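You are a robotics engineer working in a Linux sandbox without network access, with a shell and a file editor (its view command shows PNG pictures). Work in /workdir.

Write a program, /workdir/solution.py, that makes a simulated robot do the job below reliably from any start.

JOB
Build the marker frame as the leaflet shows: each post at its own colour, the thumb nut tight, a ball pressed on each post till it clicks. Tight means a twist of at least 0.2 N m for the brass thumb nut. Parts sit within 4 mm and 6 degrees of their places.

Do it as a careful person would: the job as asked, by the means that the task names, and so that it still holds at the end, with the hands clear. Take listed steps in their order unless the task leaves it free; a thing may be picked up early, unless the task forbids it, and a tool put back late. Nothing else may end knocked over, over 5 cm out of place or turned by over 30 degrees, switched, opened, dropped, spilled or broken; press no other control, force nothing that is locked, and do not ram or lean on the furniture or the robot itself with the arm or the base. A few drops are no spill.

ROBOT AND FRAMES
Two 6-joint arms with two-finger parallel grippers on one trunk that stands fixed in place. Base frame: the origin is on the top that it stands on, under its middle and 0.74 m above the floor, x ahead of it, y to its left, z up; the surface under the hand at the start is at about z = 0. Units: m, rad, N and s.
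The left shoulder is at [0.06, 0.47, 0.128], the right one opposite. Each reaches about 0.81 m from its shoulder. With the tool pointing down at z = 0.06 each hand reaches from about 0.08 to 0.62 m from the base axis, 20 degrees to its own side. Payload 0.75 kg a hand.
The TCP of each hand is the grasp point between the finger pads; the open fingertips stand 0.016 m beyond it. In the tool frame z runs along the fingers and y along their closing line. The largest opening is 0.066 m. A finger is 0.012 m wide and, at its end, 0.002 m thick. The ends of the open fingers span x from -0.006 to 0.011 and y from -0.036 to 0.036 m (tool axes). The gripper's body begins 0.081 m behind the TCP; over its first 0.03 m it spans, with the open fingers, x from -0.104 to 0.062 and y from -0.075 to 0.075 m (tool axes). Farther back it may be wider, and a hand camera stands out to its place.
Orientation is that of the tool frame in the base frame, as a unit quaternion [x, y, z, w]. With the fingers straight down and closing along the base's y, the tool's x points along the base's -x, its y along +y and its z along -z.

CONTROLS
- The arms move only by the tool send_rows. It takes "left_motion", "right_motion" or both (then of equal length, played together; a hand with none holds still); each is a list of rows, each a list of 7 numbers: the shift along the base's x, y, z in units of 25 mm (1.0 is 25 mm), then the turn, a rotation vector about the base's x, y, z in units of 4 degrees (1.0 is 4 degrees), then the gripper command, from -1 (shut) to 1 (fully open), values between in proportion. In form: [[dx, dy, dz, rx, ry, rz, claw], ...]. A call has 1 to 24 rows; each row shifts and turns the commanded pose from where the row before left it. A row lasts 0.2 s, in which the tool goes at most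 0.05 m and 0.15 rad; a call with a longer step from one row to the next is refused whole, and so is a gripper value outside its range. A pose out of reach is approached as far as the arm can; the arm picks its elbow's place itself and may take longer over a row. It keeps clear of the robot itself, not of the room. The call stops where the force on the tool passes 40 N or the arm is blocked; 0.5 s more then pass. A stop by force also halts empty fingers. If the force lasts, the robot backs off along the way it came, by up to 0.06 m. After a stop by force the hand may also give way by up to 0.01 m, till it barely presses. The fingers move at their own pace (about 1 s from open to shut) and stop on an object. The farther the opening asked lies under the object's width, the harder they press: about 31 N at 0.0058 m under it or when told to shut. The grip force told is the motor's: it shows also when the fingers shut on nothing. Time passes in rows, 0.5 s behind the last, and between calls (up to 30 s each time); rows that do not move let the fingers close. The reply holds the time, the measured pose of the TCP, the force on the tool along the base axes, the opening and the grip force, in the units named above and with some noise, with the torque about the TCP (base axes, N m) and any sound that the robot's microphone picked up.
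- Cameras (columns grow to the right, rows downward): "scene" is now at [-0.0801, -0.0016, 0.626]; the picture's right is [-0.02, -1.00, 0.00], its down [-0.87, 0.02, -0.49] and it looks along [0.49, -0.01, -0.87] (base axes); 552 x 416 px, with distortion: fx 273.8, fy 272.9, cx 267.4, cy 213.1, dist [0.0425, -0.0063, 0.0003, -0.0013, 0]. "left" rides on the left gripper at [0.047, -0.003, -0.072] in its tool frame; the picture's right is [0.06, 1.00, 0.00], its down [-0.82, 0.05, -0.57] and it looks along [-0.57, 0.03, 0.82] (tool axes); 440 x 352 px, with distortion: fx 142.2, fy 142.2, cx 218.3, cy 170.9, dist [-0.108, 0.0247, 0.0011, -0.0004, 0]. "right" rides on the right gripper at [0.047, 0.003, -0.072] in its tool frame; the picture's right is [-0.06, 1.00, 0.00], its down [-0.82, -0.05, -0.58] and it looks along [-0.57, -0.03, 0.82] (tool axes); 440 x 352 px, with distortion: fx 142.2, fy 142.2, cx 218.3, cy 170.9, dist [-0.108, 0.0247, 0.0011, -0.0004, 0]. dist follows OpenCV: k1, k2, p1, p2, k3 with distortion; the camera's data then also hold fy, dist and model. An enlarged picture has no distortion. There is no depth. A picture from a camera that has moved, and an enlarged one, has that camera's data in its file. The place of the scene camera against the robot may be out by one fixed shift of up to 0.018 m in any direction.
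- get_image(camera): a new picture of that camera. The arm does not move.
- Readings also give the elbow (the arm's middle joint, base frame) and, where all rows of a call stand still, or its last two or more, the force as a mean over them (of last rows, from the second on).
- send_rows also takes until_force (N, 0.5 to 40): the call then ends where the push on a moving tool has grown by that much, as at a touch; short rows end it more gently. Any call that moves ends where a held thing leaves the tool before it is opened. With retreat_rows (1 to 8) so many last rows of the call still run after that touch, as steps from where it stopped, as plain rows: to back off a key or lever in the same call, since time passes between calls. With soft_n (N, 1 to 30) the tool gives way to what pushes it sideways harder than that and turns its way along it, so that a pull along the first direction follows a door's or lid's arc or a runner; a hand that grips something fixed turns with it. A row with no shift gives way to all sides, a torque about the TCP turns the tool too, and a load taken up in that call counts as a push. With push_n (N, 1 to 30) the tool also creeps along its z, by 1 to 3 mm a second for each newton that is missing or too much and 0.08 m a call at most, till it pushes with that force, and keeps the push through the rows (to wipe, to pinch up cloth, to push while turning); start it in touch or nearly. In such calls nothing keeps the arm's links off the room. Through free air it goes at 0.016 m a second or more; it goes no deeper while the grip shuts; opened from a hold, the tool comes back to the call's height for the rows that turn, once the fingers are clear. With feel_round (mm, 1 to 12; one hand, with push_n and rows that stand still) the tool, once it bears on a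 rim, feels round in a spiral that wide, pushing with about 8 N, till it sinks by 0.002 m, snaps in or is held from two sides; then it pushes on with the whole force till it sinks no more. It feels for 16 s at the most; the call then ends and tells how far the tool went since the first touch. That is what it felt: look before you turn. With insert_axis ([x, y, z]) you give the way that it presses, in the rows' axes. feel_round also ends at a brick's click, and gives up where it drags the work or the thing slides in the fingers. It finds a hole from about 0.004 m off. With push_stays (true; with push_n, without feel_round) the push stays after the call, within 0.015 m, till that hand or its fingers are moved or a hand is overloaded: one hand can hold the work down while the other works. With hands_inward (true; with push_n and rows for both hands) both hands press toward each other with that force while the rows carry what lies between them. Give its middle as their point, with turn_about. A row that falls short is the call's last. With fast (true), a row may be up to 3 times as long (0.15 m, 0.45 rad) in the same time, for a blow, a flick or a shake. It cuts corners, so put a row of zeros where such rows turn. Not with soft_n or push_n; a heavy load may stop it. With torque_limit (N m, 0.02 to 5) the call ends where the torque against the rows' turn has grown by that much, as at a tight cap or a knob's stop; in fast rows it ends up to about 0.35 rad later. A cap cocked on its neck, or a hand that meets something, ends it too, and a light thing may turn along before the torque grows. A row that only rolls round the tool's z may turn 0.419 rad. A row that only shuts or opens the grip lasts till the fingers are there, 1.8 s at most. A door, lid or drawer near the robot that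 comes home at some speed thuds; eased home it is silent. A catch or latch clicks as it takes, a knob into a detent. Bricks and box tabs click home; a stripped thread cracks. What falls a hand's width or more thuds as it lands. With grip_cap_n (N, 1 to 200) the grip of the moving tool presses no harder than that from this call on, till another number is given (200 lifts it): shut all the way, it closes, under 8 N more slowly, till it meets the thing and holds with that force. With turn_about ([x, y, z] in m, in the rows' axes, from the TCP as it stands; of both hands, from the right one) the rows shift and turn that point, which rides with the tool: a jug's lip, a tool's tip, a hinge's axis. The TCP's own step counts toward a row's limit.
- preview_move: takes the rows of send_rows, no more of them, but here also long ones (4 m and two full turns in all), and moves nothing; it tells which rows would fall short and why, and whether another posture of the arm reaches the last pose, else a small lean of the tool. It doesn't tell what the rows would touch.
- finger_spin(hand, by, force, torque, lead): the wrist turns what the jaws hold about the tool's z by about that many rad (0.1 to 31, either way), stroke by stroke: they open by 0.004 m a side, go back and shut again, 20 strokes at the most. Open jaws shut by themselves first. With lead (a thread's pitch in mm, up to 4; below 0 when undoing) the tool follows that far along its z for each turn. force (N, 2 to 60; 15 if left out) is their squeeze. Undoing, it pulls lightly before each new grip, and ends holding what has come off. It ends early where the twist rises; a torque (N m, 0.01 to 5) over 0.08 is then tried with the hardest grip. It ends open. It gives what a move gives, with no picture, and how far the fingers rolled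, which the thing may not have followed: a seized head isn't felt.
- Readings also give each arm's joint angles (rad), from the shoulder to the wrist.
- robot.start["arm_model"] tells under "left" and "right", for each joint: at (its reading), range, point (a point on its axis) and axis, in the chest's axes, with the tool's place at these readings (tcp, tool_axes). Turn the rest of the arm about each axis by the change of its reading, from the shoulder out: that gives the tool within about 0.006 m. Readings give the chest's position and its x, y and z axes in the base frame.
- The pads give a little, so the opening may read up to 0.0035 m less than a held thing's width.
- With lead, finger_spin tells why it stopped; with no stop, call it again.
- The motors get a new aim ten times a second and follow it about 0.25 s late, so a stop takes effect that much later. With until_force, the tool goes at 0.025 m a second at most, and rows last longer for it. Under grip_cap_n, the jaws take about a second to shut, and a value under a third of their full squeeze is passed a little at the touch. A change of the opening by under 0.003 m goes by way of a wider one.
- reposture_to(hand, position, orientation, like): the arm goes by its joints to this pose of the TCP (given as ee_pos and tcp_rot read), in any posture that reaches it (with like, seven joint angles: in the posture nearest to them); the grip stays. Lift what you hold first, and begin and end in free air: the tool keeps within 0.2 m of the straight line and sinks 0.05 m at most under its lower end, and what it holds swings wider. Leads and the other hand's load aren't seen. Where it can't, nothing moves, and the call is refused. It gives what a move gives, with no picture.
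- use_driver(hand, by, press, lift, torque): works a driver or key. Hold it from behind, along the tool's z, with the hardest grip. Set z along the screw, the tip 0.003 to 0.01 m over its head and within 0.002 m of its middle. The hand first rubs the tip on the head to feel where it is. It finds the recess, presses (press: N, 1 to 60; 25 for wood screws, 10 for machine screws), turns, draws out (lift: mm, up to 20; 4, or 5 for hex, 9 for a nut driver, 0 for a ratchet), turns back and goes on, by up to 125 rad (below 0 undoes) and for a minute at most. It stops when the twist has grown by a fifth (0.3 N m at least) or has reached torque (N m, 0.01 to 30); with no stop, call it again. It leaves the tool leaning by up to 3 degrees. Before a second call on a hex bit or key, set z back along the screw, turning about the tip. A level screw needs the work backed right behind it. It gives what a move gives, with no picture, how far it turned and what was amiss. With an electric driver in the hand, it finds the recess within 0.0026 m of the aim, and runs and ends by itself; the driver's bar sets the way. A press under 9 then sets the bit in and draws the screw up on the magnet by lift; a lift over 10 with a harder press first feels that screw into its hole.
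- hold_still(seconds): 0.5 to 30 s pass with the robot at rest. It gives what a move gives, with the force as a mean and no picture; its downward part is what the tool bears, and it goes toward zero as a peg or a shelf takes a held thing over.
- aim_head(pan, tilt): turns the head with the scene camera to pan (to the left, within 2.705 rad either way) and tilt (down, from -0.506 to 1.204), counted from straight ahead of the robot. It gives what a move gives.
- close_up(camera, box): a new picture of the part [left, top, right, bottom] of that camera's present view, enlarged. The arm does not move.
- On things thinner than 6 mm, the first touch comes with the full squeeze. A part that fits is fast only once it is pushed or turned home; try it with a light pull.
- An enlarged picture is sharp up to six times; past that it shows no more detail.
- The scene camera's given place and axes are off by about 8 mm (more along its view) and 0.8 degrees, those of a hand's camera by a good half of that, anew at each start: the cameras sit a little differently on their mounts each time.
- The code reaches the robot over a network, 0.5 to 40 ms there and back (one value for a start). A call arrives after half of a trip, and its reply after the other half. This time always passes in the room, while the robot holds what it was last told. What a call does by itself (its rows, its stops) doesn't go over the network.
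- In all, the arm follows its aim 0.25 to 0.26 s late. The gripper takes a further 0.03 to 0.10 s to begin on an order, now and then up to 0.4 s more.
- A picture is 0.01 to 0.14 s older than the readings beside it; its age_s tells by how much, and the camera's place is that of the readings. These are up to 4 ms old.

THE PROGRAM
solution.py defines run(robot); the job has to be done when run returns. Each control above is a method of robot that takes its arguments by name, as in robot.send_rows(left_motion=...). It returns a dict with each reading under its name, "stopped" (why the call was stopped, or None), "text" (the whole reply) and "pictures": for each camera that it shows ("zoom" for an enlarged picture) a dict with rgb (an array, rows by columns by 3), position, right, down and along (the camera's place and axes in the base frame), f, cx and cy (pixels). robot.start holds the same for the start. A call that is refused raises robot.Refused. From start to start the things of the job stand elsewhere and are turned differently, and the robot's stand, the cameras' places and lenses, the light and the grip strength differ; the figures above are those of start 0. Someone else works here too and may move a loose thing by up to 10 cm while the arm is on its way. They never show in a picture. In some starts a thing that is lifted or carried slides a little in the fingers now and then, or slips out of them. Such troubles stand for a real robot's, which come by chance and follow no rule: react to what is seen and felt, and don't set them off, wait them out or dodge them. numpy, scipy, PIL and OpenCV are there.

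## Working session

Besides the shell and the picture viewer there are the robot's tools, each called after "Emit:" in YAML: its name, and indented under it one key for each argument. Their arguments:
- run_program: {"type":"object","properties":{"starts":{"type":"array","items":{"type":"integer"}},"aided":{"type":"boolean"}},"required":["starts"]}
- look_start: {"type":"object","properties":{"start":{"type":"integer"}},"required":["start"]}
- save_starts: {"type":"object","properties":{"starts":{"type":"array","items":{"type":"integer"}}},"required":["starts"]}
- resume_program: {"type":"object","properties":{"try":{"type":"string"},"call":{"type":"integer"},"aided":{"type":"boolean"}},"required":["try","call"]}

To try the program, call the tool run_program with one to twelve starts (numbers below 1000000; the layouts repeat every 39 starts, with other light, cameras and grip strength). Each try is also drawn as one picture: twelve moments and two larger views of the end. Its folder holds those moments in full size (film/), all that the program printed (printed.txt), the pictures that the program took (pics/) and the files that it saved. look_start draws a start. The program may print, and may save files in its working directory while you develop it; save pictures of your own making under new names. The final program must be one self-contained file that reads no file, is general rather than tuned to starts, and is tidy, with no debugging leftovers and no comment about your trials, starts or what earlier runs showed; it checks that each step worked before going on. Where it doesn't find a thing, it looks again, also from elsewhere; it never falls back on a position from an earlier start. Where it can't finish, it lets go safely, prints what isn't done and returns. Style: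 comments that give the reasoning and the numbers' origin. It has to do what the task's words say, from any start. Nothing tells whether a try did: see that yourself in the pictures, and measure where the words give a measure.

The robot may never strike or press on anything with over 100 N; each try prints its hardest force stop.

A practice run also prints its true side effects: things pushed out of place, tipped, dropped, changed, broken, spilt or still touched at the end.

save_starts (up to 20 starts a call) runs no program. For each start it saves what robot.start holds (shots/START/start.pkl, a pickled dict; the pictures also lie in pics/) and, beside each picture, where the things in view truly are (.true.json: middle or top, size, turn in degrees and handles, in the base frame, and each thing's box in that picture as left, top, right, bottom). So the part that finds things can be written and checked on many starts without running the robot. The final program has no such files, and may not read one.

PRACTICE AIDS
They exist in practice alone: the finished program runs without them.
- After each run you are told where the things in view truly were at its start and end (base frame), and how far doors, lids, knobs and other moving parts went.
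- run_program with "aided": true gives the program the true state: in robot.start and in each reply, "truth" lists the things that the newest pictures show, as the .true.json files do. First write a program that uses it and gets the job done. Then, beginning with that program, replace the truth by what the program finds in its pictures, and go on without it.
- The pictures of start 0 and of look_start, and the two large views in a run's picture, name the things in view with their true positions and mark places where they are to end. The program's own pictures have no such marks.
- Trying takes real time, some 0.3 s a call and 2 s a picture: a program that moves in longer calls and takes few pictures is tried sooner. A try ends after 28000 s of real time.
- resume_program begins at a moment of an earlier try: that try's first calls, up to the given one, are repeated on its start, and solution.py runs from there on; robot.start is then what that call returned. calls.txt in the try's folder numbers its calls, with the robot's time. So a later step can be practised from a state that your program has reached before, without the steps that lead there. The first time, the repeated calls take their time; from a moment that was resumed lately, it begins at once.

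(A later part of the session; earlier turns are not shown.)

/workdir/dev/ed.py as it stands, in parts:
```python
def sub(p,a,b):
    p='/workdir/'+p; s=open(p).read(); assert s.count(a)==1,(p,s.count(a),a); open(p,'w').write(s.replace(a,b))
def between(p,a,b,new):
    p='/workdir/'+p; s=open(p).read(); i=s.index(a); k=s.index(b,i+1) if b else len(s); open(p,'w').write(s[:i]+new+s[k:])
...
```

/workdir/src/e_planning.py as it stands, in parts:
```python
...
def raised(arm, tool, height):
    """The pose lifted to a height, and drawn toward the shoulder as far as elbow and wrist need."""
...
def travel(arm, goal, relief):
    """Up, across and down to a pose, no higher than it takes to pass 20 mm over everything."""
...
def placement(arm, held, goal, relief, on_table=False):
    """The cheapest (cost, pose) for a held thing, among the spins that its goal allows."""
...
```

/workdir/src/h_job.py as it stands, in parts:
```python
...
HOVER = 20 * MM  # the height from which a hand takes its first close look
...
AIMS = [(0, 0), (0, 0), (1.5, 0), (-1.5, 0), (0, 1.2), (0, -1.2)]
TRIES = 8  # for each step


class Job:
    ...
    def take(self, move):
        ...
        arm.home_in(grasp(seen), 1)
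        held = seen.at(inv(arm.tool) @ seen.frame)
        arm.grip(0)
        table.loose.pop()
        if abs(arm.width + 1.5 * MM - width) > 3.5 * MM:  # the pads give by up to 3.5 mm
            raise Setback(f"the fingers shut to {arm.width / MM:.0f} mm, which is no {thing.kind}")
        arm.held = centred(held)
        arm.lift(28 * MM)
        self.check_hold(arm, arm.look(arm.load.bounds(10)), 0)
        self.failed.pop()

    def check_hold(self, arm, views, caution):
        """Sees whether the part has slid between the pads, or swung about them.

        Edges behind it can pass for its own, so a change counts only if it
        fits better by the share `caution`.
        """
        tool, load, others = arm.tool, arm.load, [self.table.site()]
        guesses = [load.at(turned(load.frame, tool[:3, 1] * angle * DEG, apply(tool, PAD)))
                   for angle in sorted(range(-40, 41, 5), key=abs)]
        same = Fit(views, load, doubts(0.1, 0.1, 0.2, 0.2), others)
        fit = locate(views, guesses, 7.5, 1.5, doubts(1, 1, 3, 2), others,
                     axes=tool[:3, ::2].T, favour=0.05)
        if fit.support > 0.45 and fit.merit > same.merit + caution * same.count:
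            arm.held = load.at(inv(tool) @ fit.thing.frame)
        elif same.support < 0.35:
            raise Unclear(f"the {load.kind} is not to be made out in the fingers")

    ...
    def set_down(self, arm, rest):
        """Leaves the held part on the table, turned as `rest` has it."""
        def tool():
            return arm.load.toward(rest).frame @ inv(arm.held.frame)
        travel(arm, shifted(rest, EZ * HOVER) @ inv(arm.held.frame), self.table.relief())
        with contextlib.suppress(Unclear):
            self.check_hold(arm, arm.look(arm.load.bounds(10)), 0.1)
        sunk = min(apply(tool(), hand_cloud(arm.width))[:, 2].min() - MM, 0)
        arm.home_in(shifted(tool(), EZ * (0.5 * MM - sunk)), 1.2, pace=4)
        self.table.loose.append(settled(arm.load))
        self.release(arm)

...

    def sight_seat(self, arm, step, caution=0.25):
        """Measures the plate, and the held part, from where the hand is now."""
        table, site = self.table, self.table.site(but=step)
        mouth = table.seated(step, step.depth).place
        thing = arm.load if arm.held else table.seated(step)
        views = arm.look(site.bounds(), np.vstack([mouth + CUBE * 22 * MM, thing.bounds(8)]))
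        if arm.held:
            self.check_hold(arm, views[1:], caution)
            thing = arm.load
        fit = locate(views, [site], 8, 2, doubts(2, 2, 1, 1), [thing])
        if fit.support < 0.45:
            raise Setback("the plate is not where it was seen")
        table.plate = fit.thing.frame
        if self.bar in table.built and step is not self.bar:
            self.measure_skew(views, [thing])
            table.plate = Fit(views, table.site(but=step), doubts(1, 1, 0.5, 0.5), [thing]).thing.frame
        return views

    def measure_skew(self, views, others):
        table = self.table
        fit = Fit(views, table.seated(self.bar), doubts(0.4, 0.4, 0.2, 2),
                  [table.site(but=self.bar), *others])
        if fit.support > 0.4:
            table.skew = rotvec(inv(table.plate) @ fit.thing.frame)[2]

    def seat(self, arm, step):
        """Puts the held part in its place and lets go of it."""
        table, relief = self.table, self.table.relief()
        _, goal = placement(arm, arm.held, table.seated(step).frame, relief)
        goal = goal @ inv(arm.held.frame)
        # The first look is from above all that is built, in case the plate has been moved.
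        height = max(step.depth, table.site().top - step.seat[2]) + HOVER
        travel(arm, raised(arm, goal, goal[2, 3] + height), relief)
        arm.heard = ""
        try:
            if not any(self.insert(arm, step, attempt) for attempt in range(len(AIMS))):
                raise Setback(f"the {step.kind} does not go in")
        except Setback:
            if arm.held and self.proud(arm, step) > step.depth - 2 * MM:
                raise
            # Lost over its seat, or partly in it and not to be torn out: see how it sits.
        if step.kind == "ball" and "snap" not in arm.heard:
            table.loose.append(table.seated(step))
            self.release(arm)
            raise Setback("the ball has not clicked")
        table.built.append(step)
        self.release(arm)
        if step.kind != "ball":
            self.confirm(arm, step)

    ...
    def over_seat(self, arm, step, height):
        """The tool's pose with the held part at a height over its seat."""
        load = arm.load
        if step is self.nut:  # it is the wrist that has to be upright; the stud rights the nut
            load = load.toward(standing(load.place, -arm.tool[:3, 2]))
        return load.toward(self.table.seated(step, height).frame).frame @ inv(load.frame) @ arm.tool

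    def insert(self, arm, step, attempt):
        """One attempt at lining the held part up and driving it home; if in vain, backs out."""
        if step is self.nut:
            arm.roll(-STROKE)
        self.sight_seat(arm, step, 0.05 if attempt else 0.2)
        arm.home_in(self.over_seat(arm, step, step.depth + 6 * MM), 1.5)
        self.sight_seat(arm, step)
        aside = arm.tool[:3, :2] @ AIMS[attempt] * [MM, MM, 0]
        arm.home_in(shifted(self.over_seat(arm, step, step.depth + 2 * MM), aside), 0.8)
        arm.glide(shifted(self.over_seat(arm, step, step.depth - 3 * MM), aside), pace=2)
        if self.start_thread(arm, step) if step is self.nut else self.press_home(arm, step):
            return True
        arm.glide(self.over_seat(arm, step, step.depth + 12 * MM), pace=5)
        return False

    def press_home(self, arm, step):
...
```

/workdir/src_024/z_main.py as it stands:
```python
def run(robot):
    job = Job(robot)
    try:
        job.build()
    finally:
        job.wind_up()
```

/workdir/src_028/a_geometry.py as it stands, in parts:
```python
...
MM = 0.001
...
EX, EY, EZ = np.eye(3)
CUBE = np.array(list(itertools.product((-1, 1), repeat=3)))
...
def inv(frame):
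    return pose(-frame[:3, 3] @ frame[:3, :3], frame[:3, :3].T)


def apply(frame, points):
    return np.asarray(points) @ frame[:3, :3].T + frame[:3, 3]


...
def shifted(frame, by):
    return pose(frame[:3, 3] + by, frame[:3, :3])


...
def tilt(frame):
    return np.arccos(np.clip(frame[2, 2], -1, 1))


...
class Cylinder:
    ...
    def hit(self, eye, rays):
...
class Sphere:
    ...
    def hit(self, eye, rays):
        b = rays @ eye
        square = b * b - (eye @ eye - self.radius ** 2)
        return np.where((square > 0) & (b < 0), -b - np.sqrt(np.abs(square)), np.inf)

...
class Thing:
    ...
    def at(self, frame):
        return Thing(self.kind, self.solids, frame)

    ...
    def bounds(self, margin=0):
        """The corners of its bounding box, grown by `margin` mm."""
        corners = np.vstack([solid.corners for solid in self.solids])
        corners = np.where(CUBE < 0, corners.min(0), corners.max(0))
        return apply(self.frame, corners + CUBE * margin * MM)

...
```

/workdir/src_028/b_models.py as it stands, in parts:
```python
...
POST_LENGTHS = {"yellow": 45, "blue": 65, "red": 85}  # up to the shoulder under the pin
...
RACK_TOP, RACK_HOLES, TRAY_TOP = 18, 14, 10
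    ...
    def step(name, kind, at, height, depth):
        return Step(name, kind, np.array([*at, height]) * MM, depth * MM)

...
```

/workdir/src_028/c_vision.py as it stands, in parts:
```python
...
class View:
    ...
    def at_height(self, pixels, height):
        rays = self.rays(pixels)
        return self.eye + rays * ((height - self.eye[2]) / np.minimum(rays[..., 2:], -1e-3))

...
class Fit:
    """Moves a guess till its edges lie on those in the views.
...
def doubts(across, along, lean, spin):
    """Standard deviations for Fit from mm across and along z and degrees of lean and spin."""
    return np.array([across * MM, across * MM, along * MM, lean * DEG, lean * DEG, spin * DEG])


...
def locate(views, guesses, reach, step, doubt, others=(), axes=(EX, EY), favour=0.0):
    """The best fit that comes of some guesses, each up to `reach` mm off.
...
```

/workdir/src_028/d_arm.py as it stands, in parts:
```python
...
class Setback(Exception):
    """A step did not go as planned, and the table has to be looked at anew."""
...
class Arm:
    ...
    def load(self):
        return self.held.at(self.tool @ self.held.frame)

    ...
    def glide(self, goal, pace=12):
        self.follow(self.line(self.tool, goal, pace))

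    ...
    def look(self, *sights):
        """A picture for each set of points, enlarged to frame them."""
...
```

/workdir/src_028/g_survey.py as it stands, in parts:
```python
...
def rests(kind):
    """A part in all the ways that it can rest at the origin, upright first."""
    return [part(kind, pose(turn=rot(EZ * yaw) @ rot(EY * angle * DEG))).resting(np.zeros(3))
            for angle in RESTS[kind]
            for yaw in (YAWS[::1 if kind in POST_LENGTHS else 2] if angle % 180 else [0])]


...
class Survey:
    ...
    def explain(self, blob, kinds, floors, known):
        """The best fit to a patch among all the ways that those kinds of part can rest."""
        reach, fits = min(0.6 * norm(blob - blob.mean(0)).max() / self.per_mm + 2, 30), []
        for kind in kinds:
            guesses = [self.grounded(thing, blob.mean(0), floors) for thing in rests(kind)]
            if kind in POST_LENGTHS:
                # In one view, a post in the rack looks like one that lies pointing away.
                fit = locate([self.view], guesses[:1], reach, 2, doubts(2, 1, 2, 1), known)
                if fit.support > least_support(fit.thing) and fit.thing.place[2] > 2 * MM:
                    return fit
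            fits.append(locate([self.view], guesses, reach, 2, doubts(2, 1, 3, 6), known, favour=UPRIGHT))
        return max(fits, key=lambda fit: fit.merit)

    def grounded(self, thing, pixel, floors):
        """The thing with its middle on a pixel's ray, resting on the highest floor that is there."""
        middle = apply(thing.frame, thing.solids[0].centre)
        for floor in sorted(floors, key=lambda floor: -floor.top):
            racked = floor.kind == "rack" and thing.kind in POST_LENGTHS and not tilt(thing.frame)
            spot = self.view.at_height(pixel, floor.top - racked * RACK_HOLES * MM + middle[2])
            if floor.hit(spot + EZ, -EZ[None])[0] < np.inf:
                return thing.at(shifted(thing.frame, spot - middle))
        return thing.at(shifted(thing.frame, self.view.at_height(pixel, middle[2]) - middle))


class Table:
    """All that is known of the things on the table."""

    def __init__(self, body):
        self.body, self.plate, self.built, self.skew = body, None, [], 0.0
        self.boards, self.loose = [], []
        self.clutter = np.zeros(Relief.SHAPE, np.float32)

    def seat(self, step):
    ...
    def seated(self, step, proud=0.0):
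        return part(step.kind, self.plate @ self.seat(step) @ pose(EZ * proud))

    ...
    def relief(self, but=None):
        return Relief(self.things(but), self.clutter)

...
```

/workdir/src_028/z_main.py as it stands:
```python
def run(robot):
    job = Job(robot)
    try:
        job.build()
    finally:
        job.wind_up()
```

```bash
cd /workdir; cat dev/hook.py; cat dev/mk.sh dev/tail_run.py dev/ed.py; cat dev/p6.py dev/p5.py; cat dev/q9.py; sed -n 1,80p dev/lib.py
```

```text
import pickle,time,sys,traceback
np.set_printoptions(precision=1,suppress=True,linewidth=200)
U=doubts(1,1,1,1)
NAMES={'bubble level':'level','long red post':'red','marker ball':'ball','brass thumb nut':'nut','cross bar':'bar','medium blue post':'blue','short yellow post':'yellow','marker plate':'plate'}
LOG=open('log.txt','w'); ST={'t':0,'n':0,'calls':0,'depth':0,'truth':None}
def log(*a): print('%4.0f #%d'%(ST['t'],ST['calls']),' '*ST['depth'],*a,file=LOG,flush=True)
def draw(view,things,others=(),scale=2):
    im=cv2.resize(np.uint8(np.clip(view.rgb[:,:,::-1],0,255)),None,fx=scale,fy=scale,interpolation=cv2.INTER_CUBIC)
    for t in things:
        o=Outline(view,t,[x for x in [*things,*others] if x is not t])
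        if not len(o.points): continue
        o.search(4); off,w=o.match(np.zeros(len(o.points)),1.0)
        for p,a,b in zip(o.pixels,off,w):
            cv2.circle(im,tuple(np.int32(np.round(((p+.5)*scale-.5)*16))),16,(0,255,0) if b>.08 and abs(a)<1.2 else (255,0,255),-1,cv2.LINE_AA,4)
    return im
def save(tag,im):
    ST['n']+=1; cv2.imwrite('o%03d_%s.jpg'%(ST['n'],tag),im); return 'o%03d'%ST['n']
def brief(t): return '%s%s t%.0f'%(t.kind,np.int32(np.round(t.place*1000)),tilt(t.frame)/DEG)
def plain(x):
    if isinstance(x,(list,tuple)): return [plain(y) for y in x]
    if isinstance(x,(View,Thing,Cylinder,Sphere,Prism,Placed)): return {'__':type(x).__name__,**{k:(cv2.imencode('.png',np.uint8(np.clip(v+.5,0,255)))[1] if k=='rgb' else plain(v)) for k,v in vars(x).items()}}
    return x
def note(fit,views,guess,others,who,args=None):
    if who in ('take','check_hold','confirm','inspect') and args: pickle.dump(plain(args),open('o%03d_%s.pkl'%(ST['n']+1,who),'wb'))
    if who in ('take','check_hold','sight_seat','confirm','sight_plate','find_mount','inspect','measure_skew'):
        log(who,brief(fit.thing),'sup %.2f n %d'%(fit.support,fit.count),gap(guess.frame,guess.toward(fit.thing.frame).frame if guess.kind not in('plate','fingers') else fit.thing.frame)/U,save(who,np.hstack([draw(v,[fit.thing],others,1.5) for v in views])))
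_Fit,_locate=Fit,locate
def Fit(views,guess,doubt,others=()):
    f=_Fit(views,guess,doubt,others); who=sys._getframe(1).f_code.co_name
    if who in('check_hold','take'): log('same sup %.2f n %d'%(f.support,f.count))
    elif who not in('sight_seat','sight_plate'): note(f,views,guess,others,who)
    return f
def locate(views,guesses,reach,step,doubt,others=(),**k):
    f=_locate(views,guesses,reach,step,doubt,others,**k); note(f,views,guesses[0],others,sys._getframe(1).f_code.co_name,[views,guesses,reach,step,doubt,others,list(k.items())]); return f
class Spy:
    def __init__(s,r): s.r=r; s.start=r.start; s.Refused=r.Refused
    def __getattr__(s,n):
        def f(**k):
            r=getattr(s.r,n)(**k); ST['calls']+=1; ST['t']=r.get('time',ST['t']); ST['truth']=r.get('truth',ST['truth']); ST['last']=r if 'left_ee_pos' in r else ST.get('last'); ST['grip']=max(r.get('left_grasp_force',0),r.get('right_grasp_force',0)) or ST.get('grip')
            extra=[l for l in r['text'].split('\n') if l.startswith(('heard','stopped','felt','feel')) or 'out of reach' in l]
            opt={a:b for a,b in k.items() if not a.endswith('motion') and a!='insert_axis'}
            if n=='send_rows' and (extra or opt):
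                h='left' if 'left_motion' in k else 'right'; log(opt,'F',r[h+'_ft_force'],'T',r[h+'_wrist_torque'],'w',r[h+'_gripper_width'],extra)
            elif extra: log(n,extra)
            return r
        return f
def wrap(cls,name,after=None,before=None):
    g=getattr(cls,name)
    def f(self,*a,**k):
        if before: before(self,*a)
        r=g(self,*a,**k)
        if after: after(self,r,*a)
        return r
    setattr(cls,name,f)
def _upd(t,r,view):
    log('survey',' '.join(brief(x) for x in t.things()[:-3]))
    im=draw(view,t.things()[:-3],(),1); m=np.argwhere(im.any(2)); im=im[m[:,0].min():m[:,0].max()]; log(save('survey',im))
wrap(Table,'update',_upd)
def snapshot(j,*a):
    t=j.table; idx=lambda s:[i for i,x in enumerate(j.steps) if x is s][0]
    pickle.dump(dict(start={k:v for k,v in ST['start'].items() if k not in('pictures','truth','text')},cam={s:{k:v for k,v in p.items() if k!='rgb'} for s,p in [*ST['start']['pictures'].items(),('head',j.head.picture)]},head=(j.head.camera.frame,j.head.gains),plate=t.plate,built=[idx(s) for s in t.built],loose=[(x.kind,x.frame) for x in t.loose],tight=j.tight,skew=t.skew,
      boards=[(b.kind,b.solids[0].corners,b.frame) for b in t.boards],clutter=np.uint8(t.clutter*500),
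      arms=[{**{k:v for k,v in vars(a).items() if k not in('robot','camera','held')},'held':a.held and (a.held.kind,a.held.frame)} for a in j.arms]),open('s%04d.pkl'%ST['calls'],'wb'))
wrap(Job,'advance',None,snapshot)
wrap(Job,'plan',lambda j,m,step:log('PLAN',step.name,m.arm.side,'cost %.1f'%m.cost,brief(m.thing),'lean %.0f'%(np.arctan2(-m.held.axis[0],-m.held.axis[2])/DEG),'via '+brief(m.thing.at(m.rest)) if m.rest is not None else ''))
for _n in('press_home','start_thread'): wrap(Job,_n,lambda j,r,arm,step,*a:log('home',r,gap(arm.load.toward(j.table.seated(step).frame).frame,arm.load.frame)/U),lambda j,arm,step,*a:log('mouth',gap(arm.load.toward(j.table.seated(step).frame).frame,arm.load.frame)/U,arm.upthrust))
wrap(Job,'measure_skew',lambda j,r,*a:log('skew %.1f'%(j.table.skew/DEG)))
wrap(Job,'take',lambda j,r,m:log('held w %.1f'%(m.arm.width*1000),ST.get('grip'),gap(m.held.frame,m.held.toward(m.arm.held.frame).frame)/U))
_calibrate=calibrate
def calibrate(*a):
    r=_calibrate(*a); log('cal',r[1]*1000); return r
wrap(Job,'calibrate',lambda j,r:[log(a.side,a.offsets/DEG,gap(a.told_mount,a.mount)/U,a.gains*100) for a in j.arms])
_print=print
def print(*a,**k):
    _print(*a,**k)
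    if 'file' not in k: log('PRINT',*a)
#!/bin/bash
# usage: mk.sh [tail files]  -> concatenates src into solution.py
cd /workdir
cat src/[a-y]*.py ${@:-src/z_main.py} > solution.py
python3 -c "import ast;ast.parse(open('/workdir/solution.py').read())"
def run(robot):
    ST['start']=robot.start
    job=resume(robot) if 'SNAP' in globals() else Job(Spy(robot))
    try:
        try: job.build()
        finally: job.wind_up()
    except Exception: log(traceback.format_exc()); print(traceback.format_exc()[-300:])
def sub(p,a,b):
    p='/workdir/'+p; s=open(p).read(); assert s.count(a)==1,(p,s.count(a),a); open(p,'w').write(s.replace(a,b))
def between(p,a,b,new):
    p='/workdir/'+p; s=open(p).read(); i=s.index(a); k=s.index(b,i+1) if b else len(s); open(p,'w').write(s[:i]+new+s[k:])
A,B,C,D,E,F,G,H,Z=['src/'+n+'.py' for n in 'a_geometry b_models c_vision d_arm e_planning f_calibration g_survey h_job z_main'.split()]
from lib import *
import multiprocessing as mp
cv2.setNumThreads(1)
def one(s):
    j=restore('/workdir/runs/024_start41/s0090.pkl'); T=j.table; T.boards=[]; T.clutter*=0; T.loose=[]
    for a in j.arms: a.limits=Arm(a.robot,a.side).limits
    for t in truth(s):
        k=NAMES.get(t['name'])
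        if k=='plate': T.plate=pose([*t['centre'][:2],0],rot(EZ*t['yaw']*DEG))
        elif k:
            g=part(k,pose(turn=rot(EZ*t['yaw']*DEG)@rot(EY*t['tilt']*DEG*(k!='bar')))); T.loose.append(g.at(shifted(g.frame,t['centre']-mid(g))))
    out=[]; t0=time.time()
    for step in j.steps:
        for k in range(5):
            try: m=j.plan(step)
            except Exception as e: out.append('FAIL '+step.kind+repr(e)[:40]); break
            if m.cost>4: out.append('%s%s%.0f/%.0f%s'%(step.kind[:3],m.arm.side[0].upper(),m.cost,np.arctan2(-m.held.axis[0],-m.held.axis[2])/DEG,'>' if m.rest is not None else ''))
            T.loose.remove(m.thing)
            if m.rest is None: break
            T.loose.append(settled(m.thing.at(m.rest)))
        T.built.append(step)
    return '%d %.0fs '%(s,time.time()-t0)+' '.join(out)
with mp.Pool(2) as p:
    for r in p.imap(one,list(map(int,sys.argv[1:])) or range(39)): print(r)
from lib import *
j=restore(sys.argv[1]); t0=time.time()
print([brief(x) for x in j.table.loose])
m=j.plan(j.remaining()[0]); print(m.arm.side,m.cost,inv(m.held.frame)[:3,3]*1000,'lean',np.arctan2(-m.held.axis[0],-m.held.axis[2])/DEG,m.rest is not None and brief(m.thing.at(m.rest)),time.time()-t0)
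from q8 import *
fs=list(dict.fromkeys(r[0] for r in R)); ims=[]
for f,mode,kind,true,load,tool,F in R:
    if f in fs[::2] and kind=='ball' and mode in(0,2):
        fr=p2(.1,0,0,[1,7,8,9,10,11])(load,tool,F); e=key(kind,fr)-key(kind,true)
        if norm(e[:2])>1.3*MM or abs(e[2])>2*MM:
            (views,g,_,_,_,others),k=dump(f)
            print(f[18:],mode,e/MM,gap(true,fr)/U,gap(true,load)[3:]/DEG,['%.2f %d'%x[1:3] for x in [F[0],F[1],*F[7:]]]); ims.append(np.hstack([draw(views[0],[part(kind,x)],others,1)[40:300,110:330] for x in (true,fr)]))
ims+=[ims[0]*0]*(-len(ims)%3)
cv2.imwrite('/tmp/m.png',np.vstack([np.hstack(ims[i:i+3]) for i in range(0,len(ims),3)]))
import glob,pickle,sys,time
for _f in sorted(glob.glob('/workdir/src/[a-y]*.py')): exec(compile(open(_f).read(),_f,'exec'))
np.set_printoptions(precision=2,suppress=True,linewidth=200)
from mont import montage
def draw(view,things,others=(),scale=2,im=None):
    if im is None: im=cv2.resize(np.uint8(np.clip(view.rgb[:,:,::-1],0,255)),None,fx=scale,fy=scale,interpolation=cv2.INTER_CUBIC)
    for t in things:
        o=Outline(view,t,[x for x in [*things,*others] if x is not t])
        if not len(o.points): continue
        o.search(4); off,w=o.match(np.zeros(len(o.points)),1.0)
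        for p,a,b in zip(o.pixels,off,w):
            cv2.circle(im,tuple(np.int32(np.round(((p+.5)*scale-.5)*16))),int(max(16,scale*7)),(0,255,0) if b>.08 and abs(a)<1.2 else (255,0,255),-1,cv2.LINE_AA,4)
    return im
def refine(groups,build,P,free,doubt=doubts(5,5,5,5),iters=5,sig=1.0,others=None,reach=4,verbose=True):
    """groups: list of [views, frame]; joint refinement of size parameters."""
    P=dict(P)
    for it in range(iters):
        H=np.eye(len(free))/sig**2; b=np.zeros(len(free)); ss=[];sup=[]
        S0=build(P); Sd=[build({**P,k:P[k]+1e-4}) for k in free]
        for g in groups:
            for v in g[0]:
                if not hasattr(v,'m0'): v.m0=v.middle.copy()
                v.middle=v.m0+[P.get('ox',0),P.get('oy',0)]
            oth=g[2] if len(g)>2 else ()
            f=Fit(g[0],Thing('x',S0,g[1]),doubt,oth); g[1]=f.thing.frame; sup.append(f.support)
            A=[];B=[];r=[];W=[]
            for v in g[0]:
                o=Outline(v,Thing('x',S0,g[1]),oth); od=[Outline(v,Thing('x',S,g[1]),oth) for S in Sd]
                if not len(o.points) or any(len(d.points)!=len(o.points) for d in od): continue
                o.search(reach); off,w=o.match(np.zeros(len(o.points)),reach/2.5 if it<2 else .8)
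                J=np.array([np.sum((d.pixels-o.pixels)*o.normals,1)/1e-4 for d in od]).T
                for i,k in enumerate(('ox','oy')):
                    if k in free: J[:,free.index(k)]=o.normals[:,i]
                A.append(o.slopes(g[1][:3,3])*doubt);B.append(J);r.append(off);W.append(w)
            if not A: continue
            A,B,r,W=np.vstack(A),np.vstack(B),np.concatenate(r),np.concatenate(W)
            Ai=np.linalg.inv((A.T*W)@A+np.eye(6)); C=(B.T*W)@A
            H+=(B.T*W)@B-C@Ai@C.T; b+=(B.T*W)@r-C@Ai@((A.T*W)@r); ss.append(np.sqrt((W*r*r).sum()/W.sum()))
        for k,d in zip(free,np.linalg.solve(H,b)): P[k]+=d
    print('rms %.3f support %.2f min %.2f'%(np.mean(ss),np.mean(sup),np.min(sup)),' '.join('%s=%.2f(%.2f)'%(k,P[k],s*.4) for k,s in zip(free,np.sqrt(np.diag(np.linalg.inv(H))))))
    return P

import json
def loadpic(f):
    p=json.load(open(f[:-4]+'.json')); p['rgb']=cv2.imread(f)[:,:,::-1].copy(); return p
def truth(s):
    T=json.load(open(glob.glob(f'/workdir/shots/{s%39}/pics/*scene*.true.json')[0])); return T if isinstance(T,list) else T['things']
U=doubts(1,1,1,1)
NAMES={'bubble level':'level','long red post':'red','marker ball':'ball','brass thumb nut':'nut','cross bar':'bar','medium blue post':'blue','short yellow post':'yellow','marker plate':'plate'}
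MID={'level':9,'red':46,'blue':36,'yellow':26,'ball':-2.5,'nut':7,'bar':15,'plate':55}
def mid(t): return apply(t.frame,MID[t.kind]*MM*EZ+(t.kind=='bar')*.0187*EX)
def brief(t): return '%s%s t%.0f'%(t.kind,np.int32(np.round(t.place*1000)),tilt(t.frame)/DEG)
class Fake:
    def __init__(s,S): s.start={**S['start'],'pictures':{k:{**p,'rgb':np.zeros((352,440,3) if k in('left','right') else (416,552,3),np.uint8)} for k,p in S['cam'].items()}}
def restore(f):
    S=pickle.load(open(f,'rb')); r=Fake(S); j=Job.__new__(Job); j.arms=[Arm(r,s) for s in('left','right')]
    for a,d in zip(j.arms,S['arms']): d.pop('limits'); vars(a).update(d); a.held=a.held and part(*a.held)
    j.steps=leaflet(); t=j.table=Table(robot_body([a.shoulder for a in j.arms])); t.plate=S['plate']; t.built=[j.steps[i] for i in S['built']]
    t.loose=[part(*x) for x in S['loose']]; t.boards=[Thing(k,[Prism('wood',c[:4]/MM,c[4:]/MM)],F) for k,c,F in S['boards']]; t.clutter=np.float32(S['clutter']/500); j.failed=[]; j.tight=S['tight']; t.skew=S.get('skew',0); j.bar,j.nut=j.steps[9:11]
    return j
def pano(d):
    F,m=pickle.load(open(d+'/pano.pkl','rb')); rgb=cv2.imread(d+'/pano.png')[:,:,::-1]
    v=View(dict(rgb=rgb[:9,:9],f=SHARP,cx=m[0]+.5,cy=m[1]+.5,right=F[:3,0],down=F[:3,1],along=F[:3,2],position=F[:3,3])); v.rgb=np.float32(rgb); v.size=np.array(rgb.shape[1::-1]); return v
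def score(s,T):
    tr=[t for t in truth(s) if t['name'] in NAMES]; p=tr[0]; M=pose([*p['centre'][:2],0],rot(EZ*p['yaw']*DEG))@inv(T.plate); left=list(T.loose); out=[]; worst=0
    for t in tr[1:]:
        k=NAMES[t['name']]; c=[x for x in left if x.kind==k and norm(apply(M,mid(x))-t['centre'])<.009]
        if not c: out.append('MISS %s%s'%(k,t['centre'])); continue
        left.remove(c[0]); worst=max(worst,norm(apply(M,mid(c[0]))-t['centre']))
        if abs(tilt(c[0].frame)/DEG-t['tilt'])>5: out.append('TILT %s true %d'%(brief(c[0]),t['tilt']))
    return 'worst %.1f '%(worst*1000)+'; '.join(out+['EXTRA '+brief(x) for x in left])
def crop(im):
    m=np.argwhere(im.any(2)); return im[m[:,0].min():m[:,0].max()]
def unplain(x):
    if isinstance(x,list): return [unplain(y) for y in x]
    if isinstance(x,dict) and '__' in x:
        o=object.__new__(globals()[x['__']]); vars(o).update({k:(np.float32(cv2.imdecode(v,1)) if k=='rgb' else unplain(v)) for k,v in x.items() if k!='__'}); return o
    return x
def dump(f):
    *a,k=unplain(pickle.load(open(glob.glob(f+'*.pkl')[0],'rb'))); return a,dict(k)
```

```bash
cd /workdir/dev; cat > /tmp/e1.py <<'EOF'
from ed import *
sub(H,'''        fit = locate(views, guesses, 7.5, 1.5, doubts(1, 1, 3, 2), others,
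                     axes=tool[:3, ::2].T, favour=0.05)
''','''        fit = locate(views, guesses, 7.5, 1, doubts(1, 1, 3, 2), others, axes=[EZ], favour=caution)
''')
sub(H,"self.check_hold(arm, arm.look(arm.load.bounds(10)), 0)\n","self.check_hold(arm, arm.look(arm.load.bounds(10)), TRUSTING)\n")
sub(H,"self.check_hold(arm, arm.look(arm.load.bounds(10)), 0.1)\n","self.check_hold(arm, arm.look(arm.load.bounds(10)), WARY)\n")
sub(H,"TRIES = 8  # for each step\n","TRIES = 8  # for each step\nTRUSTING, WARY = 0.05, 0.12  # cautions for check_hold, by how likely the part is to have shifted\n")
between(H,"    def sight_seat(","    def measure_skew",'''    def sight_seat(self, arm, step, caution=None):
        """Measures the plate from where the hand is now; given a caution, the held part too."""
        table, site = self.table, self.table.site(but=step)
        mouth = table.seated(step, step.depth).place
        thing = arm.load if arm.held else table.seated(step)
        views = arm.look(site.bounds(), np.vstack([mouth + CUBE * 22 * MM, thing.bounds(8)]))
        if caution:
            self.check_hold(arm, views[1:], caution)
            thing = arm.load
        fit = locate(views, [site], 8, 2, doubts(2, 2, 1, 1), [thing])
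        if fit.support < 0.45:
            raise Setback("the plate is not where it was seen")
        table.plate = fit.thing.frame
        if self.bar in table.built and step is not self.bar:
            self.measure_skew(views, [thing])
            table.plate = Fit(views, table.site(but=step), doubts(1, 1, 0.5, 0.5), [thing]).thing.frame
        return views

''')
between(H,"    def seat(self, arm, step):","        arm.heard = \"\"",'''    def hover(self, arm, step, tool):
        """Brings the hand over a pose and above all that is built, since the plate may have moved."""
        height = max(step.depth, self.table.site().top - step.seat[2]) + HOVER
        travel(arm, raised(arm, tool, tool[2, 3] + height), self.table.relief())

    def seat(self, arm, step):
        """Puts the held part in its place and lets go of it."""
        table = self.table
        _, goal = placement(arm, arm.held, table.seated(step).frame, table.relief())
        self.hover(arm, step, goal @ inv(arm.held.frame))
''')
sub(H,'''        self.sight_seat(arm, step, 0.05 if attempt else 0.2)
''','''        # The hold is judged from up here, as close to the seat their edges run together.
        self.sight_seat(arm, step, TRUSTING if attempt else WARY)
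''')
sub(H,'''        arm.glide(self.over_seat(arm, step, step.depth + 12 * MM), pace=5)
''','''        arm.glide(self.over_seat(arm, step, step.depth + 12 * MM), pace=5)
        self.hover(arm, step, self.over_seat(arm, step, 0))
''')
between(G,"    def grounded(","class Table",'''    def grounded(self, thing, pixel, floors):
        """The thing with its middle on a pixel's ray, on each floor that is there, highest first."""
        def covers(floor, spot):
            return floor.hit(spot + EZ, -EZ[None])[0] < np.inf

        middle, spots = apply(thing.frame, thing.solids[0].centre), []
        for floor in sorted(floors, key=lambda floor: -floor.top):
            racked = floor.kind == "rack" and thing.kind in POST_LENGTHS and not tilt(thing.frame)
            spot = self.view.at_height(pixel, floor.top - racked * RACK_HOLES * MM + middle[2])
            spots += [spot] if covers(floor, spot) else []
        on_table = self.view.at_height(pixel, middle[2])
        if not (spots and any(covers(floor, on_table) for floor in floors)):
            spots.append(on_table)
        return [thing.at(shifted(thing.frame, spot - middle)) for spot in spots]


''')
sub(G,"            guesses = [self.grounded(thing, blob.mean(0), floors) for thing in rests(kind)]\n","            guesses = [guess for thing in rests(kind) for guess in self.grounded(thing, blob.mean(0), floors)]\n")
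EOF
python3 /tmp/e1.py 2>&1 || PYTHONPATH=. python3 /tmp/e1.py; cat s2.py; ls ../runs | head -100 | tr '\n' ' '; df -h /workdir | tail -1
```

```text
Traceback (most recent call last):
  File "/tmp/e1.py", line 1, in <module>
    from ed import *
ModuleNotFoundError: No module named 'ed'
from lib import *
import multiprocessing as mp
cv2.setNumThreads(1)
_e=Survey.explain; SUP=[]
def explain(*a):
    f=_e(*a); SUP.append(f); return f
Survey.explain=explain
def one(d):
    SUP.clear()
    s=int(d.split('start')[1]); j=restore(sorted(glob.glob(d+'/s*.pkl'))[0]); T=j.table; T.loose=[]; v=pano(d); t0=time.time(); T.update(v); t1=time.time()
    cv2.imwrite(f'/workdir/view/p{s}.jpg',crop(draw(v,T.things(),(),1)))
    return '%d %.0fs %s %s'%(s,t1-t0,' '.join('%s%s%.2f'%('' if f.thing in T.loose else '-',f.thing.kind[:2],f.support) for f in SUP if .4<f.support<.8),score(s,T))
ds=[d for d in sorted(glob.glob('/workdir/runs/*/pano.png')) if len(sys.argv)<2 or d[:-9].split('start')[1] in sys.argv[1:]]
with mp.Pool(2) as p:
    for r in p.imap(one,[d[:-9] for d in ds]): print(r)
003_start0 004_start0 005_start14 005_start19 005_start2 005_start24 006_start0 007_start0 008_start0 008_start24 009_start0 010_start0 010_start1 010_start2 011_start0 012_start30 012_start7 013_start12 013_start14 013_start19 013_start2 013_start21 013_start24 013_start26 013_start30 013_start32 013_start33 013_start6 013_start9 014_start0 014_start2 014_start24 014_start9 015_start2 016_start2 017_start2 018_start2 019_start9 020_start2 021_start2 022_start2 023_start2 024_start39 024_start41 024_start48 024_start51 024_start53 024_start58 024_start60 024_start63 024_start65 024_start69 024_start71 024_start72 025_start39 026_start39 027_start41 028_start79 028_start81 028_start82 028_start83 028_start84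 028_start85 028_start86 028_start88 028_start89 028_start91 028_start93 028_start97 029_start0 029_start1 029_start2 029_start6 030_start0 030_start1 031_start0 /dev/vda        252G  6.2G   75G   8% /
```

```bash
cd /workdir/dev; timeout 500 python3 s2.py
```

```text
12 3s bl0.79 ye0.63 ye0.77 ba0.70 ba0.79 worst 5.8 
14 3s ye0.79 ba0.71 ba0.79 ba0.79 worst 2.1 
19 3s ba0.70 ba0.79 worst 2.1 
2 3s nu0.78 ye0.77 ba0.65 worst 4.5 
21 3s bl0.71 ye0.67 ba0.63 ba0.66 worst 2.4 
24 3s bl0.73 bl0.76 ye0.74 ye0.75 ba0.66 ba0.76 ba0.68 worst 3.3 
26 3s bl0.76 bl0.73 ye0.74 ba0.72 ba0.74 ba0.58 worst 5.1 
30 3s bl0.71 bl0.74 ye0.77 ye0.64 ba0.74 ba0.74 ba0.56 worst 2.5 EXTRA ball[ 443 -619   12] t125
32 3s ba0.52 ba0.75 worst 1.8 
33 3s bl0.71 ba0.77 ba0.79 ba0.77 ba0.76 ba0.79 ba0.76 worst 3.1 
6 3s ba0.67 ba0.79 worst 5.0 
9 3s ba0.72 ba0.79 ba0.74 ba0.79 worst 4.2 
```

```bash
cd /workdir/dev; timeout 250 python3 p5.py ../runs/028_start81/s0099.pkl & timeout 250 python3 p5.py ../runs/028_start82/s0120.pkl; wait; timeout 300 python3 p6.py 3 4
```

```text
['bar[130  76  -1] t0', 'red[193 351   4] t0', 'red[200 261   4] t0', 'blue[107 298   4] t0', 'blue[196 306   4] t0', 'level[ 62 322  -1] t1', 'nut[ 239 -312    0] t1', 'yellow[103 344   4] t1', 'yellow[110 253   4] t0', 'ball[  56 -153   17] t0', 'ball[ 87 -82  17] t0', 'ball[ 129 -165   17] t0', 'ball[ 297 -215   27] t1', 'ball[300 -88  28] t0', 'ball[ 301 -138   28] t1']
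left 15.135133210923676 [ 4.31 -3.49 23.34] lean -13.65974980601285 level[102   0  -1] t0 5.727290153503418
['bar[ 413 -244    7] t0', 'red[306 373   4] t0', 'red[342 291   4] t0', 'blue[325 333   4] t1', 'blue[241 297   4] t1', 'nut[ 153 -322    0] t1', 'yellow[223 338   4] t2', 'yellow[255 253   4] t1', 'ball[  71 -192   17] t0', 'ball[ 340 -185   27] t1', 'ball[ 344 -235   27] t1', 'ball[ 336 -135   27] t1', 'ball[201 -79  17] t0', 'ball[ 204 -183   17] t0', 'ball[ 432 -625   18] t1', 'level[186 409  -1] t1']
left 16.14815098940708 [ 5.24 -4.02 22.54] lean -24.30098972882117 False 5.72654390335083
3 15s levL9/-12 nutR11/-12> yelL5/-12
4 11s levL4/-12 barR4/-25 nutR11/-25>
```

```bash
cd /workdir; dev/mk.sh dev/hook.py dev/tail_run.py
```

```text
(no output)
```

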